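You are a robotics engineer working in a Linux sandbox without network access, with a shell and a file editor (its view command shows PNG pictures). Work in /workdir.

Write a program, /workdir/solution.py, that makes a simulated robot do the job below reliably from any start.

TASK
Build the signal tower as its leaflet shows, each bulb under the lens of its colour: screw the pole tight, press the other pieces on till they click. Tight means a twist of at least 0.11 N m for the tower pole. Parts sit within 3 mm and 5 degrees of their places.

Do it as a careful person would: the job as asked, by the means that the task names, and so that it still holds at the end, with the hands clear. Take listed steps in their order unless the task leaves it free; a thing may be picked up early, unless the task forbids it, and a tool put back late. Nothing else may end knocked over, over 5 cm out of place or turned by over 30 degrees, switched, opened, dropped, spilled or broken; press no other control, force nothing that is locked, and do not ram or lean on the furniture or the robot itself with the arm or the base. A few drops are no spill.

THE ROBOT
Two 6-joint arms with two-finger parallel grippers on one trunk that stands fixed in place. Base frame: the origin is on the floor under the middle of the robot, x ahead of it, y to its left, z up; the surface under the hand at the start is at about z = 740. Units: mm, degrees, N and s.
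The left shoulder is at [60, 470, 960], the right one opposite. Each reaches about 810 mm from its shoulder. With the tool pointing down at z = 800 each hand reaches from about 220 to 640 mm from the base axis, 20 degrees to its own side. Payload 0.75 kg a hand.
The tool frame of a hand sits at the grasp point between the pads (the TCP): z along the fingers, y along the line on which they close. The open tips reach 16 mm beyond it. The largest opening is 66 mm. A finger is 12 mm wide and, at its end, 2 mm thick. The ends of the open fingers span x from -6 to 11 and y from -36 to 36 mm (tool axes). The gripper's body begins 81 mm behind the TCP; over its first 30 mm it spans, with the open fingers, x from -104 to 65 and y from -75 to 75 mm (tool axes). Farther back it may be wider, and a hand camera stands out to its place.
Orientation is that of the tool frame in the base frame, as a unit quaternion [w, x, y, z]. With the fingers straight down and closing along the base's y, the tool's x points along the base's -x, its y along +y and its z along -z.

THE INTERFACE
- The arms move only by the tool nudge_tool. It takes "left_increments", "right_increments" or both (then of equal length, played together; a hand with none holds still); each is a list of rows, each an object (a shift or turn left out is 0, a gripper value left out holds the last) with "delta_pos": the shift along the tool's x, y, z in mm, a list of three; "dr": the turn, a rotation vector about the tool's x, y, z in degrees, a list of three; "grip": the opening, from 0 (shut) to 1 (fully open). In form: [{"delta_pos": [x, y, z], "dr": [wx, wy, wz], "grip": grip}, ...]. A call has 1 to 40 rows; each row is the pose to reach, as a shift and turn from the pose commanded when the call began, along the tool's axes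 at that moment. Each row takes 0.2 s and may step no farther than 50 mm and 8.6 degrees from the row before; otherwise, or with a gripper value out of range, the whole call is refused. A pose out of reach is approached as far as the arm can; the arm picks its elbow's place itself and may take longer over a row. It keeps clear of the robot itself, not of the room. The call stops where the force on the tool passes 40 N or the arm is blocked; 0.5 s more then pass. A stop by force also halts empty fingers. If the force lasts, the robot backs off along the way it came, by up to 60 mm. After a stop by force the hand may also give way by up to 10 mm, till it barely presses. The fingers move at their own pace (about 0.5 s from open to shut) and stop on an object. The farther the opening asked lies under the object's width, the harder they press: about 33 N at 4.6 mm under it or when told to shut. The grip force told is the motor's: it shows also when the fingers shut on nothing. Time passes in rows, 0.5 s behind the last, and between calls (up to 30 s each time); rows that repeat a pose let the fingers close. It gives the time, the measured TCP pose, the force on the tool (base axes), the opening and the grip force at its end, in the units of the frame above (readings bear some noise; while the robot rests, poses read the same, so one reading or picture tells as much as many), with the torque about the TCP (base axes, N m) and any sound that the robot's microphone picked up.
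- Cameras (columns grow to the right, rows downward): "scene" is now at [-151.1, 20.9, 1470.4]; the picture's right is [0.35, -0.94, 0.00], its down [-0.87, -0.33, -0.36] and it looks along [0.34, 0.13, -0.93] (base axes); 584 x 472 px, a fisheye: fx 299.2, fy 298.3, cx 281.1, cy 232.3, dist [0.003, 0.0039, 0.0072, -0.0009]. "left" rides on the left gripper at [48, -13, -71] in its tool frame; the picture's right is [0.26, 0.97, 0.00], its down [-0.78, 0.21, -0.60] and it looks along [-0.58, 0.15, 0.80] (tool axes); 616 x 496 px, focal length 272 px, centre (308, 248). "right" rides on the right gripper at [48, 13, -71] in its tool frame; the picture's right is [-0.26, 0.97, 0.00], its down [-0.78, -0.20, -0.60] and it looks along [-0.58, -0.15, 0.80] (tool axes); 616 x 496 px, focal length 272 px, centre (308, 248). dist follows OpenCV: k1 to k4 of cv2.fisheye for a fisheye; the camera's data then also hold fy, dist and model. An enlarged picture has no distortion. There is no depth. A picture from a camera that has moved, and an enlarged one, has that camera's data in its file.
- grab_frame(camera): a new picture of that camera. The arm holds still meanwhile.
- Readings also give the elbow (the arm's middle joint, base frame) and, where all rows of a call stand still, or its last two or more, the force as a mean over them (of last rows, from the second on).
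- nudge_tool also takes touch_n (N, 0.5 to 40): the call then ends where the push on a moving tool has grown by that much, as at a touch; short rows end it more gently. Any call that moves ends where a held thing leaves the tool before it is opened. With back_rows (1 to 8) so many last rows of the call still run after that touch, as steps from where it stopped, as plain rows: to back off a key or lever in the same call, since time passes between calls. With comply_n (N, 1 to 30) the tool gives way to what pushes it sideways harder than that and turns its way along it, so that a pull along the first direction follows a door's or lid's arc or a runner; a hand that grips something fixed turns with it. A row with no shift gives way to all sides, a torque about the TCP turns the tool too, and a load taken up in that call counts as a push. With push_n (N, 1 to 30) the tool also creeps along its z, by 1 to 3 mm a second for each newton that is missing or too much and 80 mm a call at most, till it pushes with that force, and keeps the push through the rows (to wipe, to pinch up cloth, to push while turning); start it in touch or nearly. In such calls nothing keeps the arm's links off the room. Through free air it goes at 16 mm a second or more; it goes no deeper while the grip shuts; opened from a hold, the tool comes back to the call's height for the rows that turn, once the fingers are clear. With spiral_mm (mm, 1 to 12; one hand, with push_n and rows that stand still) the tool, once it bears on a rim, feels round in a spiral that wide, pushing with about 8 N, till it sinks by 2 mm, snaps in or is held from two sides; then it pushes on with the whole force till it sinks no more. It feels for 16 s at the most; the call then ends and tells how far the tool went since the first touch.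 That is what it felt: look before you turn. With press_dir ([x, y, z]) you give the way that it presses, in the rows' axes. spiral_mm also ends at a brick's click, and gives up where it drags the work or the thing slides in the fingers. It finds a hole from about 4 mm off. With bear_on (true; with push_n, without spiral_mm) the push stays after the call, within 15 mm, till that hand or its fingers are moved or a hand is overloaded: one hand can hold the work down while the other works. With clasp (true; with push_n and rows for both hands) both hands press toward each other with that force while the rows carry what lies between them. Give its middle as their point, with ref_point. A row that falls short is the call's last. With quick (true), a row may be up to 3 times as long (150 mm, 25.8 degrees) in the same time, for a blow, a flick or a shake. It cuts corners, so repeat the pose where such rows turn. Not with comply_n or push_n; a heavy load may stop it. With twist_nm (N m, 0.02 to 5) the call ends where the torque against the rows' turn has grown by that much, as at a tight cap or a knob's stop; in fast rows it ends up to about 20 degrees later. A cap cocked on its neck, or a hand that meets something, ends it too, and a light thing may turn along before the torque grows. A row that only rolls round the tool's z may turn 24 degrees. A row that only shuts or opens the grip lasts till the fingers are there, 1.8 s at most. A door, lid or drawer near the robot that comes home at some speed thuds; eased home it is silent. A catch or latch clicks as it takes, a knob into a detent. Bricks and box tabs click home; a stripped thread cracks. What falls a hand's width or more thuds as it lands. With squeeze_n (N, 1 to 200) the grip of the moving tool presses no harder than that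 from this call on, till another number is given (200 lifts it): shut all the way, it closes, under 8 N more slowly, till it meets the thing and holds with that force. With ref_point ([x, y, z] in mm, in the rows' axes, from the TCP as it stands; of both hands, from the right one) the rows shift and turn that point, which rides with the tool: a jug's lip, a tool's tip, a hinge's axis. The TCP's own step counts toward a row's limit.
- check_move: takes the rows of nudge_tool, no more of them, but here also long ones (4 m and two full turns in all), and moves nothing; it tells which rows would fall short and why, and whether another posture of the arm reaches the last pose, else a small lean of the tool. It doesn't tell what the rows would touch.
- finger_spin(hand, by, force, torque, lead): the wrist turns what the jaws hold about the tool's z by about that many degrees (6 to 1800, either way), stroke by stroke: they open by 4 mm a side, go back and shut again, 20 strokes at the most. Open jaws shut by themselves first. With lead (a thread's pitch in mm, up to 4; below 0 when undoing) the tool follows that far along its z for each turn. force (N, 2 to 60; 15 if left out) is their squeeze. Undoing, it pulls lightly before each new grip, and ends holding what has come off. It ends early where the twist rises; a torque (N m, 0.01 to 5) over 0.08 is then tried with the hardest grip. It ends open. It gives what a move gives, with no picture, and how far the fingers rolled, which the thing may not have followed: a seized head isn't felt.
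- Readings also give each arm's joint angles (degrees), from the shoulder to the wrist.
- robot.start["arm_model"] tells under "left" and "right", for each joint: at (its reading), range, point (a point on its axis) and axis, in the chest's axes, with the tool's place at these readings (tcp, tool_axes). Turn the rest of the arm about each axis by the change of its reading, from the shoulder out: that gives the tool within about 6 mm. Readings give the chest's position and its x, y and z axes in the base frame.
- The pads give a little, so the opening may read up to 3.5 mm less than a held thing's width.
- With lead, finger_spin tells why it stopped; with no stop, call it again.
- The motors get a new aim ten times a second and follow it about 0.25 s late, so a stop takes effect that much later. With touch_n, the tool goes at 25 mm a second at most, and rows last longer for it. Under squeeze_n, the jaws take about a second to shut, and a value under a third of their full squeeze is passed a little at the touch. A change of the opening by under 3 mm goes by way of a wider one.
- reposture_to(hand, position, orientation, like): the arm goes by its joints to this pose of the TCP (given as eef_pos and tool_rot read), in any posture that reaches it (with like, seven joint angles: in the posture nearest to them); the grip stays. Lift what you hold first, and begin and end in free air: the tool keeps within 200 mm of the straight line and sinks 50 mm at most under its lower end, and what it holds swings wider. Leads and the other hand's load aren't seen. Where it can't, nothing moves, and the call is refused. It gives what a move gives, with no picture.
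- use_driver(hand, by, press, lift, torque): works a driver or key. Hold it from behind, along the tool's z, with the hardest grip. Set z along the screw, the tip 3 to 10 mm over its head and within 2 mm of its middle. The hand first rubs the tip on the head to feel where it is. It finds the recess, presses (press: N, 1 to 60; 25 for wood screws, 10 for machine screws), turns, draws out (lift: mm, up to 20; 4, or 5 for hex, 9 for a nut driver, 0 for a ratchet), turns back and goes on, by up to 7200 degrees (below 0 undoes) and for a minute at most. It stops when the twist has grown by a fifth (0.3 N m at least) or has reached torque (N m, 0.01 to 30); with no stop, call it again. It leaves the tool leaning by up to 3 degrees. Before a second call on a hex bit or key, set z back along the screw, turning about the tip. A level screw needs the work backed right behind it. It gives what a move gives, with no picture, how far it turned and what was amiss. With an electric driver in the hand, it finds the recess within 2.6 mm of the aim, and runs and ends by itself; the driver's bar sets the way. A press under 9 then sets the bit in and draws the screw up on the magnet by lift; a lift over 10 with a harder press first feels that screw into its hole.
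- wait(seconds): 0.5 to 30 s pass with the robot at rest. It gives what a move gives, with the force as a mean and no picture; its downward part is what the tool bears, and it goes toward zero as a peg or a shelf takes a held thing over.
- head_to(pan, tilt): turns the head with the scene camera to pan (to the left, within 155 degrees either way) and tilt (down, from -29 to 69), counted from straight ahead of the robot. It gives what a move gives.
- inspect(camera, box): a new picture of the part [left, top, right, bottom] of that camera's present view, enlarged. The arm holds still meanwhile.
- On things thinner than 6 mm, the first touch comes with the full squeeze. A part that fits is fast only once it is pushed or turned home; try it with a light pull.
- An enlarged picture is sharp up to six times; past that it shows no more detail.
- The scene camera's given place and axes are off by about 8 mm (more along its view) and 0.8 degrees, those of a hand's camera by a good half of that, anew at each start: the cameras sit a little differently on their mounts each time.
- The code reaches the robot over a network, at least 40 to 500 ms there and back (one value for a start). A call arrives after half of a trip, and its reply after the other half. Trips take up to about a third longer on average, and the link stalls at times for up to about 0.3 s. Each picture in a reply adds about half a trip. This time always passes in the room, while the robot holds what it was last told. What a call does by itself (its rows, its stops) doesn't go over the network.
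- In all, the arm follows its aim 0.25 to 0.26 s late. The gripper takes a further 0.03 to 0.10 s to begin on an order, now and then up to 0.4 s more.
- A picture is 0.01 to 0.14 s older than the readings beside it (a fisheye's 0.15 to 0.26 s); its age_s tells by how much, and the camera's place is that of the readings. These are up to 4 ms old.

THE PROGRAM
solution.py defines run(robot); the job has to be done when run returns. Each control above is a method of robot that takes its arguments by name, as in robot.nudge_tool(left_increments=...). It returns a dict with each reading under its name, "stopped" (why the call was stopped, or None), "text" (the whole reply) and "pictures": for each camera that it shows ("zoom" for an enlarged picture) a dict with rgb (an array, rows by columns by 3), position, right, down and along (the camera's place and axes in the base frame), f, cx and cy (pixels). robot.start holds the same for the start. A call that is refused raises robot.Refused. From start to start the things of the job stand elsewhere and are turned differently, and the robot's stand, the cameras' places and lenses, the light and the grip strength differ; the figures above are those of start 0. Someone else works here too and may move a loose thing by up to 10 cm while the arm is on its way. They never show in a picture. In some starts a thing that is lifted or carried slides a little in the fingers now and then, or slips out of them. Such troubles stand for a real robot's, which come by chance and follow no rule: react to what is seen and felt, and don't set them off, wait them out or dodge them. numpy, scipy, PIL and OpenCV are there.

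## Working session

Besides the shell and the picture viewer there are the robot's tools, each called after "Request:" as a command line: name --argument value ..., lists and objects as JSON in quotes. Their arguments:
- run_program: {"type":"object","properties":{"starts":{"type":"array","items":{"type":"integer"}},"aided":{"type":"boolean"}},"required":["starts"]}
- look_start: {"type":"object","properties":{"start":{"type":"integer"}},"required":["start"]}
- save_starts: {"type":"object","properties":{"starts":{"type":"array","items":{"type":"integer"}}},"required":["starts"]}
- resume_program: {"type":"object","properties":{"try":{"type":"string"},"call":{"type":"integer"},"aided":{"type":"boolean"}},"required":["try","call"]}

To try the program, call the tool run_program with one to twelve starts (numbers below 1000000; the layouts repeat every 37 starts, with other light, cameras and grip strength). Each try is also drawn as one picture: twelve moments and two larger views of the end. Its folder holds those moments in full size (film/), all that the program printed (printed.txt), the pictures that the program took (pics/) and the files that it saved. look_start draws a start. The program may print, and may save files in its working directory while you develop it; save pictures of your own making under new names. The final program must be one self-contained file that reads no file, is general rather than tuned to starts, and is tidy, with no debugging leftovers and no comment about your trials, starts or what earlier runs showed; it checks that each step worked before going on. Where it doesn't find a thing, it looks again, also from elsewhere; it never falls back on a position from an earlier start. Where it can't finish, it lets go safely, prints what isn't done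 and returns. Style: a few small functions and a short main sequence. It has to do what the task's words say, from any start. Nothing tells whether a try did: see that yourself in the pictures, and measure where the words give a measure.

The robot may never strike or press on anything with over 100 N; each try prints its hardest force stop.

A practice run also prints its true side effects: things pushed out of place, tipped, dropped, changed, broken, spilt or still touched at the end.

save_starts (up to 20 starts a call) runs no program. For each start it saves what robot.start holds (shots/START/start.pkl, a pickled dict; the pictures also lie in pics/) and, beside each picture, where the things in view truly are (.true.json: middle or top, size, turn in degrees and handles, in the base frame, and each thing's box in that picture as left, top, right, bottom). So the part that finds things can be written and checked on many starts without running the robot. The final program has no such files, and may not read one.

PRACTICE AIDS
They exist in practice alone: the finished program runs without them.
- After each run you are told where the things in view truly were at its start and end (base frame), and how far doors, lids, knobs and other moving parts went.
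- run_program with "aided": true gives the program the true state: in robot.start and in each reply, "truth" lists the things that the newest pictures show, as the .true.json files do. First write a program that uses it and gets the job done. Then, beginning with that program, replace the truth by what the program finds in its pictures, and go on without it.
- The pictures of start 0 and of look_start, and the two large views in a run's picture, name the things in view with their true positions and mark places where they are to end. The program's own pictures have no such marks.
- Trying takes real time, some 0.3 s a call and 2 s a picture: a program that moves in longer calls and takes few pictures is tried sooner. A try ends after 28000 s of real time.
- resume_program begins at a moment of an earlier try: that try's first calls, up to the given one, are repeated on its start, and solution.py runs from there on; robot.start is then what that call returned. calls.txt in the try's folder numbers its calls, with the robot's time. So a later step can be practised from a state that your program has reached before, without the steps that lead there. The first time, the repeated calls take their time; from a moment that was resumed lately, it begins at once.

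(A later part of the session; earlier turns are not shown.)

```bash
cd /workdir; cat dev/src/d_view.py dev/src/e_find.py
```

```text
# ---------------------------------------------------------------- fitting outlines to pictures

Fit = namedtuple('Fit', 'base axis score')
GOOD_FIT, FAIR_FIT, SURE_FIT = 0.33, 0.42, 0.48


class View:
    """A picture with its camera's place. covers are tests that tell which points something nearer hides."""

    def __init__(self, picture, camera=None, covers=()):
        self.eye, self.axes = camera or camera_of(picture)
        self.f, self.centre, self.covers = picture['f'], np.array([picture['cx'], picture['cy']]), list(covers)
        self.rgb = cv2.GaussianBlur(picture['rgb'].astype(np.float32), (0, 0), 0.9)
        level = 8 * np.sqrt(cv2.GaussianBlur(self.rgb.mean(2), (0, 0), 3) / 100 + 0.1)[..., None]
        self.slopes = cv2.Sobel(self.rgb, -1, 1, 0) / level, cv2.Sobel(self.rgb, -1, 0, 1) / level
        self.maps = {}

    def pixels(self, points):
        local = (points - self.eye) @ self.axes
        return self.centre + self.f * local[..., :2] / np.maximum(local[..., 2:], 1.0)

    def scale(self, point):
        """Pixels to a millimetre at this point."""
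        return self.f / max((point - self.eye) @ self.axes[:, 2], 30)

    def frames(self, points):
        pixels = self.pixels(points)
        return np.all((pixels > 3) & (pixels < np.array(self.rgb.shape[1::-1]) - 4), axis=-1)

    def uncovered(self, points):
        return ~np.any([np.zeros(len(points), bool)] + [cover(points, self.eye) for cover in self.covers], axis=0)

    def normals(self, points, tangents):
        along = unit(self.pixels(points + tangents) - self.pixels(points - tangents))
        return along[:, ::-1] * [-1, 1]

    def edges(self, points, normals, reach):
        """How many pixels along its normal each point lies from the likeliest edge, and that edge's clearness."""
        steps = np.arange(-np.ceil(2.5 * reach + 1), np.ceil(2.5 * reach + 1) + 0.1, 0.5)
        spots = self.pixels(points)[:, None] + normals[:, None] * steps[:, None]
        strength = contrast(*(sample(slope, spots) for slope in self.slopes), *normals.T[:, :, None, None])
        before, here, after = strength[:, :-2], strength[:, 1:-1], strength[:, 2:]
        clearness = np.where((here >= before) & (here > after), here / (here + 4), 0)
        best = np.arange(len(points)), np.argmax(clearness * np.exp(-0.5 * (steps[1:-1] / reach) ** 2), axis=1)
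        peak = (before - after)[best] / np.minimum((before - 2 * here + after)[best], -1e-6)
        return steps[1:-1][best[1]] + 0.25 * peak.clip(-1, 1), clearness[best]

    def pose_step(self, points, tangents, pivot, reach, stiffness, pull):
        """The shift and the turn about the pivot that bring the points onto edges, held back by a prior."""
        normals = self.normals(points, tangents)
        offsets, clearness = self.edges(points, normals, reach)
        moves = [*np.eye(3)[:, None], *(np.radians(np.cross(axis, points - pivot)) for axis in np.eye(3))]
        jacobian = np.column_stack([((self.pixels(points + 0.01 * move) - self.pixels(points)) * normals).sum(1) * 100
                                    for move in moves])
        step = np.zeros(6)
        for _ in range(4):
            weights = 0.15 * clearness / (1 + ((offsets - jacobian @ step) / (0.7 * reach)) ** 2) ** 2 / reach ** 2
            step = np.linalg.solve(jacobian.T @ (jacobian * weights[:, None]) + np.diag(stiffness),
                                   jacobian.T @ (weights * offsets) + stiffness * pull)
        return step[:3], step[3:], np.sum(clearness * np.exp(-0.5 * (offsets / reach) ** 2))

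    def edge_maps(self, cell):
        """Coarse maps of how edge-like each place is, for eight directions."""
        maps = self.maps.setdefault(cell, [])
        for angle in np.arange(len(maps), 8) * np.pi / 8:
            strength = contrast(*self.slopes, np.float32(np.cos(angle)), np.float32(np.sin(angle)))
            spread = cv2.dilate(strength / (strength + 4), np.ones((cell // 2 * 2 + 1,) * 2))
            maps.append(cv2.GaussianBlur(spread, (0, 0), 0.6 * cell)[::cell, ::cell])
        return np.array(maps)


def camera_of(picture):
    axes = np.column_stack([picture['right'], picture['down'], picture['along']])
    return np.array(picture['position'], float), Rotation.from_matrix(axes).as_matrix()


def sample(image, spots):
    return cv2.remap(image, spots.astype(np.float32), None, cv2.INTER_LINEAR, borderMode=cv2.BORDER_REPLICATE)


def contrast(slope_x, slope_y, normal_x, normal_y):
    """How much more the colour changes along the normal than across it."""
    return np.maximum(np.linalg.norm(slope_x * normal_x + slope_y * normal_y, axis=2)
                      - np.linalg.norm(slope_y * normal_x - slope_x * normal_y, axis=2), 0)


def pivot_height(shape):
    return max(shape.height / 2, shape.height - 40)


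def refine(view, shape, base, axis, shift=10.0, tilt=4.0, prior=None):
    """Fits a shape that is within about 2 mm. shift and tilt tell how far it may be from the prior pose."""
    height, (base0, axis0) = pivot_height(shape), prior or (base, axis)
    pivot, score = base + height * axis, 0.0
    for reach in (1.6, 1.2, 0.8, 0.6, 0.4, 0.25, 0.25):
        points, tangents = shape.outline(pivot - height * axis, axis, view.eye)
        seen = view.frames(points) & view.uncovered(points)
        if seen.sum() < 10:
            return Fit(base0, axis0, 0.0)
        pull = np.r_[base0 + height * axis0 - pivot, np.degrees(np.cross(axis, axis0))]
        move, spin, support = view.pose_step(points[seen], tangents[seen], pivot, max(1.0, reach * view.scale(pivot)),
                                             np.repeat([shift, tilt], 3) ** -2.0, pull)
        pivot, axis, score = pivot + move, turn(spin) @ axis, support / max(seen.sum(), 0.3 * len(points))
    return Fit(pivot - height * axis, axis, score)


def locate(view, shape, base, axis, spread, tilt=3.0):
    """Searches the picture for a shape up to spread away from where it is expected, and fits it."""
    height = pivot_height(shape)
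    pivot = base + height * axis
    cell = max(1, round(view.scale(pivot)))
    span = int(spread * view.scale(pivot) / cell) + 1
    maps = np.pad(view.edge_maps(cell), ((0, 0), (2 * span,) * 2, (2 * span,) * 2), constant_values=0.1)
    depths = 0.04 * distance(pivot, view.eye) * np.arange(-4, 5)
    near, side = across(axis, view.eye - base)
    rings = int(np.ceil(tilt / 3))
    tilts = [turn(0.8 * tilt * ring / rings * (np.cos(a) * near + np.sin(a) * side)) @ axis
             for ring in range(1, rings + 1) for a in np.arange(6 * ring) * np.pi / 3 / ring]
    guesses = []
    for lean in [axis] + (tilts if shape.height * np.radians(tilt) > 3.5 else []):
        for depth in depths[np.abs(depths) < 0.7 * spread + 2]:
            middle = pivot + depth * unit(pivot - view.eye)
            points, tangents = shape.outline(middle - height * lean, lean, view.eye, 2.0)
            seen = view.uncovered(points)
            directions = np.round(np.arctan2(*view.normals(points, tangents).T[::-1]) * 8 / np.pi).astype(int) % 8
            corners = np.round(view.pixels(points) / cell).astype(int) + span
            total, size = np.zeros((2 * span + 1,) * 2, np.float32), 2 * span + 1
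            for (u, v), direction in zip(corners[seen], directions[seen]):
                if 0 <= u <= maps.shape[2] - size and 0 <= v <= maps.shape[1] - size:
                    total += maps[direction, v:v + size, u:u + size] - 0.1
            for v, u in np.argwhere(total == cv2.dilate(total, np.ones((5, 5)))):
                moved = middle + view.axes[:, :2] @ [u - span, v - span] * cell / view.scale(middle)
                guesses.append((total[v, u] / max(seen.sum(), 1), moved, lean))
    starts = []
    for _, middle, lean in sorted(guesses, key=lambda guess: -guess[0]):
        if len(starts) < 5 and all(distance(middle, other) > 3 for other, _ in starts):
            starts.append((middle, lean))
    return max((refine(view, shape, middle - height * lean, lean, 10.0, tilt, (middle - height * axis, axis))
                for middle, lean in starts), key=lambda fit: fit.score)


def search(view, shape, base, axis, spread):
    """Locates a shape whose place and tilt are only roughly known, and looks more widely if it must."""
    for reach, tilt in ((spread, 3 if spread < 40 else 6), (1.3 * spread, 8)):
        fit = locate(view, shape, base, axis, reach, tilt)
        if fit.score < SURE_FIT:
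            fit = locate(view, shape, fit.base, fit.axis, 12)
        if fit.score > FAIR_FIT:
            return fit
    return fit._replace(score=0)


# ---------------------------------------------------------------- finding the parts on the table

# Brightness, red less green and blue less green, as logarithms against the table's colour; then their spreads.
PAINTS = {'table': ((-0.1, 0.0, 0.0), (0.4, 0.13, 0.13)), 'mirror': ((-0.42, 0.0, 0.0), (0.25, 0.12, 0.12)),
          'matt': ((-0.6, 0.36, 0.13), (0.4, 0.12, 0.12)), 'gloss': ((-1.4, 0.05, 0.02), (0.45, 0.2, 0.15)),
          'light': ((0.1, 0.3, 0.1), (0.4, 0.13, 0.12)), 'green': ((-0.6, -0.65, -0.42), (0.7, 0.3, 0.2)),
          'amber': ((-0.4, 0.68, -0.68), (0.7, 0.25, 0.35)), 'red': ((-0.5, 1.1, 0.05), (0.7, 0.35, 0.2))}
CELL = 4.0
GRID = np.stack(np.broadcast_arrays(*np.ogrid[200:860:CELL, -520:520:CELL], TABLE_Z), axis=-1)


def mosaic(pictures):
    """Joins enlarged pictures of one camera into one."""
    f = min(picture['f'] for picture in pictures)
    corners = [(np.array([(0, 0), p['rgb'].shape[1::-1]]) - (p['cx'], p['cy'])) * f / p['f'] for p in pictures]
    low, high = np.min(corners, axis=(0, 1)), np.max(corners, axis=(0, 1))
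    rgb = np.zeros((*(high - low).astype(int)[::-1], 3), np.uint8)
    for picture, (corner, _) in zip(pictures, corners):
        placing = np.column_stack([np.eye(2) * f / picture['f'], corner - low])
        cv2.warpAffine(picture['rgb'], placing, rgb.shape[1::-1], rgb, borderMode=cv2.BORDER_TRANSPARENT)
    return {**pictures[0], 'rgb': rgb, 'f': f, 'cx': -low[0], 'cy': -low[1]}


def paint_maps(view):
    """For each paint, how much every pixel looks like it."""
    red, green, blue = np.log(view.rgb + 8).transpose(2, 0, 1)
    colours = np.dstack([(red + green + blue) / 3, red - green, blue - green])
    greenish = (colours[..., 1] < -0.18) & (np.abs(colours[..., 2] + 0.12) < 0.25) & (green > 4)
    colours -= np.median(colours[greenish], axis=0) if greenish.any() else 0
    return {name: np.exp(-0.5 * (((colours - np.float32(mean)) / np.float32(spread)) ** 2).sum(2))
            for name, (mean, spread) in PAINTS.items()}


def paint_score(view, maps, part, bases, axis):
    """How well the colours fit the part at each of these places, less how far its main colour runs on outside it."""
    near, side = across(axis, view.eye - bases[:, None])
    far_end, near_end = (0, part.shape.height)[::1 if (view.eye - bases.mean(0)) @ axis > 0 else -1]

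    def likeness(paint, radius, height, angles):
        t = np.radians(angles)[:, None]
        points = bases[:, None] + height * axis + radius * (np.cos(t) * near + np.sin(t) * side)
        return sample(maps[paint], view.pixels(points))

    inside = np.mean([likeness(*spot, [-65, -35, 0, 35, 65]).mean(1) for spot in part.paint], axis=0)
    paint, outer = part.paint[0][0], part.shape.radius + 8
    outside = np.hstack([likeness(paint, outer, part.paint[0][2], [-90, 90]), likeness(paint, outer, far_end, [0]),
                         likeness(paint, outer, near_end, [180])])
    return inside - 0.6 * outside.mean(1)


def has_its_colour(view, part, fit):
    """Whether the fitted thing is painted more like this part than like the others of the same shape."""
    maps, twins = paint_maps(view), [twin for twin in PARTS if twin.shape is part.shape]
    return all(paint_score(view, maps, part, fit.base[None], fit.axis) >= paint_score(view, maps, twin, fit.base[None], fit.axis)
               for twin in twins)


def table_mask(view, maps):
    """Which cells of the grid are table, with what stands on it closed over."""
    bare = (sample(maps['table'], view.pixels(GRID)) > 0.3) & view.frames(GRID)
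    bare = np.pad(cv2.morphologyEx(bare.astype(np.uint8), cv2.MORPH_OPEN, np.ones((3, 3))), 40)
    return cv2.morphologyEx(bare, cv2.MORPH_CLOSE, np.ones((36, 36)))[41:-39, 41:-39] > 0


def candidates_for(view, maps, part, axis, table):
    """Up to three places where both the colours and the outline of the part fit, each with its merit."""
    (paint, radius, height), shape = part.paint[0], part.shape
    bases = shape.resting(GRID, axis)
    marks = bases + radius * across(axis, view.eye - bases)[0] + height * axis
    likely = table & (sample(maps[paint], view.pixels(marks)) > 0.15)
    bases = bases[likely][view.uncovered(marks[likely])][:30000]
    scores = paint_score(view, maps, part, bases, axis) if len(bases) else np.zeros(1)
    for _ in range(3):
        if scores.max() < 0.3:
            return
        base, colour, height = bases[scores.argmax()], scores.max(), pivot_height(shape)
        scores[distance(bases, base) < 30] = 0
        fit = locate(view, shape, base, axis, max(8, 0.4 * shape.radius), 1.0 if axis is UP else 3.0)
        ray = fit.base + height * fit.axis - view.eye
        if fit.score > 0.4:
            place = on_table(view.eye + ray * (base + height * axis - view.eye)[2] / ray[2])
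            yield colour + 2 * fit.score + 0.15 * (axis is UP), part, place, same_tilt(fit.axis, axis)


def find_parts(view, maps, parts, suspects):
    """The place and axis of each part that the view shows clearly. The suspects may have fallen over."""
    table, found = table_mask(view, maps), {}
    for group in ([part for part in parts if part.name == 'foot'], parts, parts):
        candidates = [candidate for part in group if part.name not in found
                      for axis in (rest_axes(part.shape) if part.name in suspects else [UP])
                      for candidate in candidates_for(view, maps, part, axis, table)]
        for _, part, place, axis in sorted(candidates, key=lambda candidate: -candidate[0]):
            if part.name not in found and all(distance(place, other) > 28 for other, _ in found.values()):
                found[part.name] = place, axis
                view.covers.append(part.shape.cover(part.shape.resting(place, axis), axis))
    return found


def fit_at_rest(view, shape, place):
    """Of all the ways in which a shape may rest near this place, the fit and the axis that explain the most edges."""
    def merit(fit):
        points = shape.outline(fit.base, fit.axis, view.eye)[0]
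        return (fit.score - GOOD_FIT) * np.sum(view.frames(points) & view.uncovered(points))

    rough = sorted((locate(view, shape, shape.resting(place, axis), axis, 40) for axis in rest_axes(shape)), key=merit)
    fit = max((locate(view, shape, fit.base, fit.axis, 6, 6) for fit in rough[-6:]), key=merit)
    return fit, same_tilt(fit.axis, max(rest_axes(shape), key=lambda axis: axis @ fit.axis))


def leaflet_posts(table):
    """Upright cylinders (x, y, radius, top) that stand for what rises behind the free table, as the leaflets do."""
    behind = np.maximum.accumulate(table, axis=0) & ~table
    depth = cv2.distanceTransform(behind.astype(np.uint8), cv2.DIST_L2, 5) * CELL
    posts = []
    for inset, radius, height in ((20, 20, 110), (60, 30, 270)):
        for contour in cv2.findContours(np.uint8(depth > inset), cv2.RETR_EXTERNAL, cv2.CHAIN_APPROX_NONE)[0]:
            posts += [(*GRID[row, column, :2], radius, TABLE_Z + height) for column, row in contour[::6, 0]]
    return posts
```

```bash
cd /workdir; cat dev/src/f_hand.py dev/src/g_plan.py
```

```text
# ---------------------------------------------------------------- one arm with its gripper and camera

OPEN_WIDTH = 66.0
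FIRM = 60  # more than the grip can give; under any such limit the jaws shut slowly and don't jolt things
PAD = np.array([2.0, 0.0, 4.0])  # the middle of the pads, in tool axes
TIP_NEAR, TIP_FAR = np.array([9.75, 0.35, 16.6]), np.array([-0.2, 0, 15.6])  # a finger's corners, y from its pad
BACK_NEAR, BACK_FAR = np.array([15.4, 16, -15]), np.array([-17, 4.65, -30])
FINGER = [np.array([TIP_NEAR, TIP_FAR, (9.75, 2, 16), (0, 2, 16), (20, 29, -41), (20, 5.8, -41), (-28, 7.7, -60),
                    (-28, 30, -60), (20, 7.7, -60)]),
          np.array([(x, y, z) for y in (6, 36) for x, z in ((20, -41), (29, -44), (32, -52), (30, -62), (0, -62))])]


def both_fingers(points, width):
    return [(points + [0, width / 2, 0]) * [1, side, 1] for side in (1, -1)]


def finger_cover(pose, width):
    hulls = [ConvexHull(pose[0] + corners @ pose[1].T).equations
             for piece in FINGER for corners in both_fingers(piece, width)]

    def cover(points, eye):
        hidden = np.zeros(len(points), bool)
        for planes in hulls:
            rate = (points - eye) @ planes[:, :3].T
            crossing = (0.6 - planes[:, :3] @ eye - planes[:, 3]) / np.where(np.abs(rate) < 1e-9, 1e-9, rate)
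            hidden |= np.where(rate < 0, crossing, 0).max(1) < np.where(rate >= 0, crossing, 1).min(1).clip(max=1)
        return hidden
    return cover


def camera_by_fingers(picture, told, width):
    """The hand camera's true place and axes in the tool frame, from the fingers' edges in its picture."""
    view = View(picture, told)
    lines = [(a + np.linspace(0.12, 0.9, count)[:, None] * (b - a), unit(b - a))
             for a, b, count in ((TIP_NEAR, BACK_NEAR, 24), (TIP_NEAR, TIP_FAR, 8), (TIP_FAR, BACK_FAR, 30))]
    points = np.vstack(both_fingers(np.vstack([line for line, _ in lines]), width))
    tangents = np.vstack(both_fingers(np.vstack([np.tile(way, (len(line), 1)) for line, way in lines]), 0))
    shifts = np.mgrid[-12:12.1:1.5, -12:12.1:1.5, -12:12.1:1.5].reshape(3, -1).T
    grey, normals = cv2.GaussianBlur(view.rgb.mean(2), (0, 0), 3), view.normals(points, tangents)
    one, other = (sample(grey, view.pixels(points - shifts[:, None]) + gap * normals) for gap in (4, -4))
    view.eye = view.eye + shifts[np.minimum(np.abs(one - other), 60).mean(1).argmax()]
    turned = np.zeros(3)
    for reach in (6, 4, 3, 2, 1.5, 1, 1):
        move, spin, _ = view.pose_step(points, tangents, view.eye, reach, np.repeat([1e-3, 1], 3), np.r_[0, 0, 0, -turned])
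        view.eye, view.axes, turned = view.eye - move, turn(-spin) @ view.axes, turned + spin
    return view.eye, view.axes


class Hand:
    """read: the pose that the motors give; aim: the one last commanded; error: the turn from read to true axes."""

    def __init__(self, robot, side):
        self.robot, self.side, self.lens = robot, side, robot.start['pictures'][side]
        self.shoulder = np.add(robot.start['chest position'], robot.start['arm_model'][side]['point'][1])
        self.sounds = []  # a snap for each joint heard to click home, a pop for each that came apart
        self.take(robot.start)
        self.aim, self.error = self.read, np.eye(3)
        eye, axes = camera_of(self.lens)
        self.told_mount = (eye - self.read[0]) @ self.read[1], self.read[1].T @ axes
        self.mount = camera_by_fingers(self.lens, self.told_mount, self.width)
        self.load = self.grasped = None  # the part in the fingers; its base and axis in the tool frame
        self.sighting = None  # the tower's base and the error, as this hand last saw them there
        self.misses = []  # the axes of the grasps that have just failed

    def take(self, reply):
        w, x, y, z = reply[self.side + '_tool_rot']
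        self.read = np.array(reply[self.side + '_eef_pos']), Rotation.from_quat([x, y, z, w]).as_matrix()
        self.width = reply[self.side + '_width']
        heard = ' '.join(line for line in reply['text'].splitlines() if line.startswith('heard'))
        self.sounds += re.findall('snap|pop', heard)

    @property
    def snaps(self):
        return self.sounds.count('snap')

    @property
    def pose(self):
        return self.read[0], self.error @ self.read[1]

    @property
    def camera(self):
        position, axes = self.pose
        return position + axes @ self.mount[0], axes @ self.mount[1]

    @property
    def held(self):
        """Base and axis of the part in the fingers."""
        position, axes = self.pose
        return position + axes @ self.grasped[0], axes @ self.grasped[1]

    def note_held(self, base, axis):
        position, axes = self.pose
        self.grasped = (base - position) @ axes, axis @ axes

    def heading(self, point):
        return np.degrees(np.arctan2(*(point - self.shoulder)[1::-1]))

    def radial(self, point):
        return distance(point[..., :2], self.shoulder[:2])

    def send(self, poses, grip=None, may_stop=False, **options):
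        """Commands the poses as rows, and gives why it stopped early, if it may."""
        for first in range(0, len(poses), 40):
            (origin, frame), batch = self.aim, poses[first:first + 40]
            rows = [{'delta_pos': ((position - origin) @ frame).tolist(), 'dr': turn_vector(frame.T @ axes).tolist(),
                     **({} if grip is None else {'grip': grip})} for position, axes in batch]
            reply = self.robot.nudge_tool(**{self.side + '_increments': rows}, **options)
            self.take(reply)
            self.aim = self.read if reply['stopped'] or 'out of reach' in reply['text'] else batch[-1]
            if reply['stopped'] and not may_stop:
                raise Trouble(f'the {self.side} arm was stopped: {reply["stopped"]}')
            if reply['stopped']:
                return reply['stopped']

    def play(self, poses, **options):
        """Goes through the poses, with more between them where they lie too far apart."""
        return self.send([pose for a, b in zip([self.aim] + poses, poses) for pose in straight(a, b, 45, 8.2)], **options)

    def roll(self, angle, step, **options):
        count = int(np.ceil(abs(angle) / step))
        return self.send([rolled(self.aim, angle * (k + 1) / count) for k in range(count)], **options)

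    def glide(self, pose):
        """Goes straight from where the tool is, with each joint's command ahead of it by what friction takes."""
        path = np.array([joints_for(self.shoulder, *step, REACH).clip(LOWEST, HIGHEST)
                         for step in [self.read] + straight(self.read, pose, 12)])
        commands = path - SAG + FRICTION * np.tanh(np.gradient(path, axis=0) / 0.15)
        self.play([linkage(self.shoulder, joints)[2] for joints in commands], may_stop=True)

    def rise(self, height):
        self.glide(raised(self.read, height))

    def grip(self, opening, **options):
        self.send([self.aim] * 3, grip=opening, **options)

    def settle(self, pose, tolerance=0.8, run_in=True):
        """Brings the soft arm to a true pose. The run-in, a small swing from above, makes its joints lag alike each time."""
        goal = joints_for(self.shoulder, pose[0], self.error.T @ pose[1])
        for _ in range(3):
            gain = np.interp(distance(pose[0], self.read[0]), (1, 5), (0.6, 1))
            command = joints_for(self.shoulder, *self.aim) + gain * (goal - joints_for(self.shoulder, *self.read))
            shares = (1, 1, 0.6, 0.3, 0.1, 0, 0) if run_in else (0, 0)
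            path = [linkage(self.shoulder, command - share * RUN_IN)[2] for share in shares]
            self.play(straight(self.aim, path[0], 25 if run_in else 6, 5) + path[1:])
            if self.read[0][2] - self.aim[0][2] > 30:
                raise Trouble(f'the {self.side} hand meets something on its way down')
            miss = pose[0] - self.read[0]
            if np.linalg.norm(miss * [1, 1, 0.3]) < tolerance or (self.load and miss[2] > 3):
                return  # a load that has sunk lower may have caught on what is under it

    def press(self, pose, force, **options):
        """Goes slowly to the command that lies this force beyond the pose."""
        shift, spin = yielding(self.shoulder, self.read, force)
        target = pose[0] + shift, turn(spin) @ pose[1]
        return self.play(straight(self.aim, target, 4, 1) + [target], **options)

    def let_go(self):
        """Takes off as much of the pressure as would move the free hand, and opens."""
        self.load, joints = None, joints_for(self.shoulder, *self.read)
        lead = (joints_for(self.shoulder, *self.aim) - joints).clip(-FRICTION - SAG, FRICTION - SAG)
        self.play(straight(self.aim, linkage(self.shoulder, joints + lead)[2], 12, 2), may_stop=True)
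        for _ in range(3):
            if self.width < OPEN_WIDTH - 3:
                self.grip(1, may_stop=True)

    def look(self, *bodies):
        """An enlarged view of upright cylinders, each given as (base, radius, height)."""
        angles = np.arange(8) * np.pi / 4
        circle = np.column_stack([np.cos(angles), np.sin(angles), 0 * angles])
        points = np.vstack([base + radius * circle + z * UP for base, radius, height in bodies for z in (0, height)])
        local = (points - self.camera[0]) @ self.camera[1]
        pixels = [self.lens['cx'], self.lens['cy']] + self.lens['f'] * local[:, :2] / np.maximum(local[:, 2:], 10)
        size = np.array(self.lens['rgb'].shape[1::-1])
        low, high = pixels.min(0).clip(0, size - 60), pixels.max(0).clip(60, size)
        box = np.r_[np.minimum(low, high - 60), high].round().astype(int).tolist()
        picture = self.robot.inspect(camera=self.side, box=box)['pictures']['zoom']
        eye, axes = camera_of(picture)  # the arm creeps, and the picture tells where it has got to
        axes = axes @ self.told_mount[1].T
        self.read = eye - axes @ self.told_mount[0], axes
        return View(picture, self.camera, [finger_cover(self.pose, self.width)])

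    def level_by(self, fit, axis=UP):
        """Corrects the error by something that truly has this axis, and gives where its base is then."""
        correction = align(fit.axis, axis)
        self.error = correction @ self.error
        return self.read[0] + correction @ (fit.base - self.read[0])


# ---------------------------------------------------------------- keeping clear of things

FINGER_POINTS = [(x, side * (OPEN_WIDTH / 2 + y), z) for side in (1, -1)
                 for z, thick, far, near in ((15, 2, 0, 10), (3, 8, -5, 12), (-10, 13, -10, 14), (-24, 20, -15, 17),
                                             (-42, 32, -21, 26), (-60, 36, -28, 32))
                 for y in (0, thick) for x in (far, (far + near) / 2, near)]
BODY_POINTS = [(x, side * y, z) for side in (1, -1) for z in (-81, -115)
               for x, y in ((-104, 0), (-104, 28), (-70, 28), (-38, 50), (-38, 75), (0, 75), (38, 75), (38, 50), (0, 0))]
CAMERA_POINTS = [(65, y, z) for y in (-32, 0, 32) for z in (-62, -110)]
TOOL_POINTS = np.array(FINGER_POINTS + BODY_POINTS + CAMERA_POINTS, float)
EASY = 9  # the cost up to which a grasp has room and reach enough
APPROACH_Z = TABLE_Z + 100  # from this height down, a hand steers by its camera


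def clearance(hand, poses, posts):
    """The least room between the arm with its load, in any of these poses, and the posts or the table."""
    balls = []
    for position, axes in poses:
        places = linkage(hand.shoulder, joints_for(hand.shoulder, position, axes))[0]
        tool = np.column_stack([position + TOOL_POINTS @ axes.T, np.zeros(len(TOOL_POINTS))])
        arm = [np.r_[places[3] + t * (places[2] - places[3]), 38] for t in (0, 0.15, 0.3, 0.5, 0.75)]
        arm += [np.r_[position - back * axes[:, 2], 42] for back in (130, 165)]
        if hand.load:
            base, axis = position + axes @ hand.grasped[0], axes @ hand.grasped[1]
            rim = hand.load.shape.radius * np.array(across(axis, np.array([1.0, 0.3, 0.1])))
            arm += [np.r_[base + z * axis + offset, 0] for z in (0, hand.load.shape.height) for offset in (*rim, *-rim)]
        balls += [tool, arm]
    over_table = min((np.array(group)[len(FINGER_POINTS):, 2] - TABLE_Z).min() for group in balls[::2])
    balls = np.vstack(balls)
    beside, above = distance(balls[:, None, :2], posts[:, :2]) - posts[:, 2], balls[:, 2:3] - posts[:, 3]
    gaps = np.where((beside > 0) & (above > 0), np.hypot(beside, above), np.maximum(beside, above))
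    return min(over_table, (gaps - balls[:, 3:]).min())


def strain(hand, pose):
    """By how many millimetres and degrees the pose is beyond what the arm can take."""
    position, axes = reachable(hand.shoulder, pose)
    return distance(position, pose[0]) + np.linalg.norm(turn_vector(axes.T @ pose[1]))


def travel(hand, pose, posts, **options):
    """Up, across and down to a true pose, no higher than it takes to pass everything with room to spare."""
    start, end, routes = hand.aim, (pose[0], hand.error.T @ pose[1]), []
    for height in np.arange(max(hand.read[0][2], end[0][2]), TABLE_Z + 400, 20):
        rise, fall = ([reachable(hand.shoulder, step) for step in straight(a, raised(a, max(0, height + 12 - a[0][2])))]
                      for a in (start, end))
        crossing = swing(hand.shoulder, rise[-1], fall[-1])
        room = min(clearance(hand, rise[-1:] + crossing, posts) - 40, clearance(hand, rise + fall, posts) - 8, 0)
        routes.append((room, rise + crossing + fall[-2::-1] + [reachable(hand.shoulder, end)]))
        if room == 0:
            break
    hand.play(max(routes, key=lambda route: route[0])[1], **options)


def grasp_pose(part, base, axes, axis=UP):
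    """The tool's pose that grips a part, with the finger tips just clear of what it rests on."""
    pad, height = PAD * [part.shape is not POLE, 1, 1], part.shape.resting(part.hold * axis, axis)[2]
    tip_depth = max((axes @ (pad - tip))[2] for tip in (TIP_NEAR, TIP_FAR))
    return base + part.hold * axis + max(0, tip_depth + 2 - height) * UP - axes @ pad, axes


def approach(pose):
    """Where the way to a grasp begins: back along the fingers, so that the camera has the part in view."""
    return drawn_back(pose, max(50, APPROACH_Z - pose[0][2]) / -pose[1][2, 2])


def grasp_cost(hand, part, spot, axes, posts, axis=UP):
    """What speaks against gripping or setting down like this: too little room, or too long a reach."""
    low = grasp_pose(part, part.shape.resting(spot, axis), axes, axis)
    high = approach(low)
    overreach = strain(hand, low) + 0.3 * max(strain(hand, high), strain(hand, raised(low, 70)))
    if overreach > 12:
        return np.inf
    above = [raised(low, height) for height in (45, 100, 170, 240)] + [raised(high, height) for height in (80, 160)]
    room = clearance(hand, [low] + straight(low, high) + [reachable(hand.shoulder, pose) for pose in above], posts)
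    failed = sum(np.linalg.norm(turn_vector(axes.T @ other)) < 40 for other in hand.misses)
    return overreach + 4 * failed + 0.2 * max(0, 25 - room) + 1.0 * max(0, 12 - room) + 5 * max(0, 4 - room)


def best_grasp(hand, part, base, lean, posts, limit=np.inf):
    """The cost and the axes of the best way to grip with this lean, turned as little as can be."""
    best = limit, None
    for offset in sorted(range(-150, 151, 15), key=abs):
        if 0.02 * abs(offset) < best[0]:
            axes = tool_axes(hand.heading(base) + offset, lean)
            best = min(best, (0.02 * abs(offset) + grasp_cost(hand, part, base, axes, posts), axes), key=lambda b: b[0])
    return best if best[1] is not None else (np.inf, None)


Plan = namedtuple('Plan', 'cost hand lean axes')


def plan_grasp(hands, part, base, posts, lean_cost):
    """Chooses the hand, the lean and the heading for a pick. lean_cost(hand, lean) stands for what follows it."""
    best = Plan(np.inf, None, None, None)
    options = [(lean_cost(hand, lean), hand, lean) for hand in hands if hand.radial(base) < 790
               for lean in range(0, 50, 4)]
    for later, hand, lean in sorted(options, key=lambda option: option[0]):
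        if later < best.cost:
            cost, axes = best_grasp(hand, part, base, lean, posts, best.cost - later)
            best = min(best, Plan(later + cost, hand, lean, axes), key=lambda plan: plan.cost)
    return best


def over_tower(hand, part, base, lean, gap):
    """The pose that holds the part this far above its seat."""
    return grasp_pose(part, base + (part.seat + gap) * UP, tool_axes(hand.heading(base), lean))


def safe_gap(part):
    """How far above its seat a part is well over all of the tower."""
    return tower_shape(PARTS.index(part)).height - part.seat + 22


def mounting_cost(hand, part, base, lean):
    """What speaks against this lean at the tower. A stretched arm steers badly; some lean lets the camera see past the part."""
    overreach = strain(hand, over_tower(hand, part, base, lean, part.entry)) \
        + 0.4 * strain(hand, over_tower(hand, part, base, lean, safe_gap(part)))
    return np.inf if overreach > 6 else 2 * overreach + 0.15 * abs(lean - (8 if part.shape in (POLE, COLLAR) else 16))
```

```bash
cd /workdir; cat dev/src/h_bench.py dev/src/i_skills.py
```

```text
# ---------------------------------------------------------------- what is where

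TRUNK_POSTS = [(120, y, 50, TABLE_Z + 90) for y in range(-400, 401, 50)]


def tower_posts(base, count):
    return [(*base[:2], FOOT.radius, TABLE_Z + 14), (*base[:2], 26, TABLE_Z + tower_shape(count).height)]


class Bench:
    """The hands, the places of the tower and the loose parts, and how many parts the tower has."""

    def __init__(self, robot):
        self.robot, self.hands = robot, [Hand(robot, side) for side in ('left', 'right')]
        self.places, self.site, self.built, self.leaflets = {}, np.zeros(3), 1, []
        self.offset, self.room = np.zeros(3), None  # from the head camera's places to the arms'; map of free table
        self.watcher = None  # the hand that saw the tower last
        self.axes, self.suspects = defaultdict(lambda: UP), set()  # how each part rests; those that may have fallen

    @property
    def tower(self):
        return PARTS[0]._replace(shape=tower_shape(self.built))

    @property
    def loose(self):
        return PARTS[self.built:]

    @property
    def open_joints(self):
        """How many of the pressed-on parts are not fast, going by the sounds."""
        return max(self.built - 3, 0) - sum(hand.snaps - hand.sounds.count('pop') for hand in self.hands)

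    def posts(self, *without):
        """All that the arms must keep clear of, as upright cylinders (x, y, radius, top)."""
        posts = [(*self.places[part.name][:2], radius, TABLE_Z + height)
                 for part in self.loose if part.name in self.places and part.name not in without
                 for _, radius, height in [part.shape.bulk(0, self.axes[part.name])]]
        if 'foot' in self.places and 'foot' not in without:
            posts += tower_posts(self.places['foot'], self.built)
        return np.array(posts + [np.add(post, [*self.offset[:2], 0, 0]) for post in self.leaflets] + TRUNK_POSTS)

    def shift_by(self, shift):
        self.offset = self.offset + shift
        self.places.update({name: place + shift for name, place in self.places.items() if name != 'foot'})

    def room_at(self, points):
        """How far these points are from the table's edges and the leaflet."""
        return sample(self.room, ((points - self.offset - GRID[0, 0]) / CELL)[None, :, 1::-1])[0]

    def nearest_hand(self, spot):
        return min(self.hands, key=lambda hand: hand.radial(spot))

    def park(self, *hands):
        for hand in hands or self.hands:
            spot = np.array([300, 1.06 * hand.shoulder[1], TABLE_Z + 330])
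            if distance(hand.aim[0], spot) > 15:
                travel(hand, (spot, tool_axes(0, 10)), self.posts(), grip=1)

    def only(self, hand):
        self.park(*[other for other in self.hands if other is not hand])

    def survey(self):
        """Finds the tower and the loose parts with the head camera, and with the hands' what that one misses."""
        self.park()
        wide = self.robot.head_to(pan=0, tilt=55)['pictures'].get('scene') or self.robot.start['pictures']['scene']
        boxes = [np.tile([wide['cx'], wide['cy']], 2) + wide['f'] * np.array([x - 0.25, -0.34, x + 0.25, 0.16])
                 for x in (-0.4, 0, 0.4)]
        view = View(mosaic([self.robot.inspect(camera='scene', box=box.round().astype(int).tolist())['pictures']['zoom']
                            for box in boxes]))
        maps, wanted = paint_maps(view), [self.tower] + self.loose
        if self.room is None:
            table = table_mask(view, maps)
            self.room = cv2.distanceTransform(table.astype(np.uint8), cv2.DIST_L2, 5) * np.float32(CELL)
            self.leaflets = leaflet_posts(table)
        missing = self.note(find_parts(view, maps, wanted, self.suspects), wanted, self.offset)
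        last_places = [self.places[part.name] for part in missing if part.name in self.places]
        for spot in last_places + [on_table(spot) for spot in product((400, 600), (-200, 0, 200))]:
            if missing:
                missing = self.search_at(spot, missing)
        self.park()
        for part in missing:
            self.places.pop(part.name, None)
        self.suspects.update(part.name for part in missing if part.name != 'foot')

    def note(self, found, wanted, shift):
        """Notes those of the wanted parts that were found, and gives the others."""
        for name in found.keys() & {part.name for part in wanted}:
            self.places[name], self.axes[name] = found[name][0] + shift, found[name][1]
        return [part for part in wanted if part.name not in found]

    def look_at(self, spot, radius, sought):
        """A hand's view of the table round the spot, and the parts that should be in it besides those sought."""
        hand = self.nearest_hand(spot)
        self.only(hand)
        position = spot - 150 * unit((spot - hand.shoulder) * [1, 1, 0]) + 300 * UP
        travel(hand, (position, tool_axes(hand.heading(spot), 24)), self.posts(), grip=1)
        view, known = hand.look((spot, radius, 50)), self.places.keys() - {part.name for part in sought}
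        return view, [part for part in [self.tower] + self.loose if part.name in known and view.frames(self.places[part.name])]

    def search_at(self, spot, missing):
        """Looks for the missing parts with a hand's camera, and gives those that are still missing."""
        view, others = self.look_at(spot, 150, missing)
        seen = find_parts(view, paint_maps(view), others + missing, self.suspects)
        drifts = [self.places[part.name] - seen[part.name][0] for part in others if part.name in seen]
        drifts = [drift for drift in drifts if np.linalg.norm(drift) < 50] or [np.zeros(3)]
        return self.note(seen, missing, np.median(drifts, axis=0))

    def place_of(self, part):
        if part.name not in self.places:
            raise Trouble(f'the {part.name} is nowhere to be seen')
        return self.places[part.name]


# ---------------------------------------------------------------- picking up and setting down

def sight(hand, part, base, spread, axis=UP):
    """Finds a resting part near base with the hand's camera and levels the hand by it. Gives its base and axis."""
    bottom, radius, height = part.shape.bulk(base, axis)
    view = hand.look((bottom - 0.5 * spread * UP, radius + spread + 6, height + spread))
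    rough = spread > 10
    fit = search(view, part.shape, base, axis, spread) if rough else locate(view, part.shape, base, axis, spread, 1.5)
    if fit.score < GOOD_FIT or angle_between(fit.axis, axis) > 12 or (rough and not has_its_colour(view, part, fit)):
        raise Trouble(f'the {part.name} is not where it was')
    axis = same_tilt(fit.axis, axis)
    return hand.level_by(fit, axis), axis


def close_on(bench, hand, part, axes):
    """Steers the hand round the part and shuts it."""
    planned = axis = bench.axes[part.name]
    base = part.shape.resting(bench.place_of(part), axis)
    bench.only(hand)
    hand.misses.append(axes)
    pose = grasp_pose(part, base, axes, axis)
    travel(hand, approach(pose), bench.posts(), grip=1)
    clear = TABLE_Z + part.shape.bulk(base, axis)[2] - pose[0][2] + 28
    for spread, gap, tolerance in ((35, clear + 6, 2.5), (10, clear - 10, 2.5), (6, 10, 3), (6, 0, 2)):
        base, axis = sight(hand, part, base, spread, axis)
        pose = drawn_back(grasp_pose(part, base, align(planned, axis) @ axes, axis), gap)
        hand.settle(pose, tolerance, run_in=gap > clear)
        if distance(hand.read[0], pose[0]) > 15:
            raise Trouble(f'the {hand.side} hand does not get to the {part.name}')
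    hand.note_held(base, axis)
    hand.grip(0, squeeze_n=FIRM)
    if abs(hand.width + 1 - part.width) > 4:
        raise Trouble(f'the fingers missed the {part.name}')
    hand.misses.clear()


def sight_held(hand, part, *bodies):
    """Sees anew how the part sits between the fingers, where it may have slid down. Gives the view."""
    (base, axis), fits = hand.held, []
    bottom, radius, height = part.shape.bulk(base, axis)
    view = hand.look((bottom - 25 * UP, radius + 12, height + 33), *bodies)
    for slide in np.arange(0, part.shape.height - part.hold + 12, 11):
        fits.append(locate(view, part.shape, base - slide * UP, axis, 8))
        if fits[-1].score > SURE_FIT:
            break
    fit = max(fits, key=lambda one: one.score)
    if fit.score < GOOD_FIT or hand.width < part.width - 6:
        raise Trouble(f'the {part.name} is not in the fingers as it should be')
    hand.note_held(fit.base, fit.axis)
    view.covers.append(part.shape.cover(fit.base, fit.axis))
    return view


def pick(bench, hand, part, axes):
    bench.suspects.add(part.name)
    close_on(bench, hand, part, axes)
    hand.load = part
    hand.rise(35)
    sight_held(hand, part)


def carrying(hand, base, axes, axis=UP):
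    """The pose, near to these axes, that holds the load with this base and axis."""
    axes = align(axes @ hand.grasped[1], axis) @ axes
    return base - axes @ hand.grasped[0], axes


def set_down(bench, hand, spot, axes, axis=UP):
    """Lowers the load till the table stops it, and lets go."""
    part = hand.load
    base = part.shape.resting(spot, axis)
    travel(hand, carrying(hand, base + 55 * UP, axes, axis), bench.posts(part.name), may_stop=True)
    bench.places[part.name], bench.axes[part.name] = spot, axis
    with suppress(Trouble):
        sight_held(hand, part)
        hand.settle(carrying(hand, base + 22 * UP, axes, axis), 2)
    for _ in range(15):
        before = hand.read[0][2]
        hand.press(raised(hand.aim, -6), 0, may_stop=True)
        if before - hand.read[0][2] < 2:
            break
    hand.let_go()
    hand.rise(70)


def way_distance(points, start, end):
    along = np.clip((points - start) @ (end - start) / max(distance(start, end) ** 2, 1), 0, 1)
    return distance(points, start + np.multiply.outer(along, end - start))


def free_spots(bench, part):
    """Places on the table with room for the part and the fingers, off the tower's site and the foot's way there."""
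    spots = GRID[::4, ::4].reshape(-1, 3) + bench.offset
    posts = bench.posts(part.name)
    room = (distance(spots[:, None, :2], posts[:, :2]) - posts[:, 2]).min(1) - part.shape.radius
    way = way_distance(spots, bench.places.get('foot', bench.site), bench.site)
    return spots[(room > 30) & (bench.room_at(spots) > 50) & (way > 105) & (distance(spots, bench.site) > 140)
                 & (np.abs(spots[:, 1]) < 360) & (spots[:, 0] < 600)]


def mounting_plan(bench, part, place):
    """The best grasp for mounting the part from this place, when its turn has come."""
    earlier = PARTS[:PARTS.index(part)]
    posts = np.vstack([bench.posts(part.name, *(one.name for one in earlier)), tower_posts(bench.site, len(earlier))])
    return plan_grasp(bench.hands, part, place, posts, lambda hand, lean: mounting_cost(hand, part, bench.site, lean))


def relay_plan(bench, part):
    """A grasp, a free spot and the axes there, to bring a part to where it is out of the way and easy to mount."""
    place, posts, spots = bench.place_of(part), bench.posts(part.name), free_spots(bench, part)
    builders = [hand for hand in bench.hands if min(mounting_cost(hand, part, bench.site, lean) for lean in (0, 16, 32)) < 4]
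    stretch = np.min([np.abs(hand.radial(spots) - 460) for hand in builders or bench.hands], axis=0)
    ranks, best = distance(spots, place) + 4 * np.maximum(stretch - 90, 0), (np.inf, None)
    for _ in range(14):
        if best[0] < 6 or not np.isfinite(ranks).any():
            break
        spot = spots[ranks.argmin()]
        ranks[distance(spots, spot) < 40] = np.inf
        later = mounting_plan(bench, part, spot).cost
        if later < best[0]:
            plan = plan_grasp(bench.hands, part, place, posts,
                              lambda hand, lean: 0.04 * abs(lean - 8) + best_grasp(hand, part, spot, lean, posts, 6)[0])
            if later + plan.cost < best[0]:
                best = later + plan.cost, (plan, spot, best_grasp(plan.hand, part, spot, plan.lean, posts)[1])
    return best


def move_aside(bench, part):
    cost, found = relay_plan(bench, part)
    if cost > 60:
        raise Trouble(f'there is no way to move the {part.name} aside')
    plan, spot, axes = found
    pick(bench, plan.hand, part, plan.axes)
    set_down(bench, plan.hand, spot, axes)
    bench.suspects.discard(part.name)


def spots_near(bench, part):
    """The part's own place, then free ones ever farther from it."""
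    spots, chosen = free_spots(bench, part), [bench.place_of(part)]
    for spot in spots[np.argsort(distance(spots, chosen[0]))]:
        if distance(chosen, spot).min() > 20 + 0.2 * distance(spot, chosen[0]):
            chosen.append(spot)
    return chosen[:30]


def put_back(bench, hand):
    """Sets the load down on the nearest free place that the hand reaches."""
    part, posts = hand.load, bench.posts(hand.load.name)
    lean = np.clip(-np.degrees(np.arctan2(hand.grasped[1][0], -hand.grasped[1][2])), -40, 48)
    for limit, spot in product((EASY, 60), spots_near(bench, part)):
        axes = best_grasp(hand, part, spot, lean, posts, limit)[1]
        if axes is not None:
            return set_down(bench, hand, spot, axes, axes @ hand.grasped[1])
    raise Trouble(f'there is no room to put the {part.name} back')


# ---------------------------------------------------------------- standing a fallen part up

def fallen_grasps(bench, part):
    """The ways to grip a fallen part across its axis: the cost, the hand, its axes, its lean and the part's lean."""
    place, axis, posts = bench.place_of(part), bench.axes[part.name], bench.posts(part.name)
    headings = np.degrees(np.arctan2(axis[1], axis[0])) + np.arange(0, 360, 180 if axis[2] > -0.99 else 30)
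    for hand, heading, lean in product(bench.hands, headings, (0, -20, 20, -32, -38, -45, 38, 45, 50)):
        axes, (x, _, z) = tool_axes(heading, lean), axis @ leaning(heading, 0)
        yield grasp_cost(hand, part, place, axes, posts, axis), hand, axes, lean, np.degrees(np.arctan2(-x, z))


def raising_cost(hand, part, spot, axis, posts):
    """What speaks against the grasp from which a quarter turn stands a lying part up."""
    heading = np.degrees(np.arctan2(axis[1], axis[0]))
    return min(grasp_cost(hand, part, spot, axes, posts, axis) for axes in (tool_axes(heading, -38), tool_axes(heading + 180, 45)))


def turning_plan(bench, part):
    """A grasp, and the way to set the part down: about upright if that can be, else on its side, ready for that."""
    posts, spots, best = bench.posts(part.name), spots_near(bench, part), (90, None)
    grasps = sorted(fallen_grasps(bench, part), key=lambda grasp: grasp[0])
    for goal, (cost, hand, axes, lean, tilt) in product((10, -10, 90, -90), grasps):
        lean, halfway = (lean + goal - tilt + 180) % 360 - 180, abs(goal) == 90
        for spot, offset in product(spots, (0, 45, -45, 90, -90, 135, -135)) if abs(lean) < 51 else ():
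            total = cost + 15 * halfway + 0.01 * distance(spot, spots[0]) + 0.05 * max(0, abs(hand.radial(spot) - 470) - 50)
            if total + 2 < best[0]:
                heading = hand.heading(spot) + offset
                end_axes, axis = tool_axes(heading, lean), leaning(heading, goal) @ UP
                total += grasp_cost(hand, part, spot, end_axes, posts, axis)
                total += raising_cost(hand, part, spot, axis, posts) if halfway and total < best[0] else 0
                best = min(best, (total, (hand, axes, (spot, end_axes, axis))), key=lambda plan: plan[0])
    if best[1] is None:
        raise Trouble(f'there is no way to stand the {part.name} up')
    return best[1]


def see_how_it_rests(bench, part):
    """Notes the place and the axis of a part that may have fallen, from a close look with its neighbours masked."""
    place, shape = bench.place_of(part), part.shape
    view, others = bench.look_at(place, 85, [part])
    find_parts(view, paint_maps(view), others, ())
    fit, axis = fit_at_rest(view, shape, place)
    if fit.score < GOOD_FIT:
        raise Trouble(f'the {part.name} is not seen clearly')
    base = bench.nearest_hand(place).level_by(fit, axis)
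    bench.places[part.name], bench.axes[part.name] = on_table(base + shape.height / 2 * axis), axis


def stand_up(bench, part):
    """Turns a part by a quarter at a time till it is upright."""
    for _ in range(5):
        see_how_it_rests(bench, part)
        if bench.axes[part.name][2] > 0.95:
            return bench.suspects.discard(part.name)
        hand, axes, ending = turning_plan(bench, part)
        pick(bench, hand, part, axes)
        set_down(bench, hand, *ending)
    raise Trouble(f'the {part.name} does not stay upright')
```

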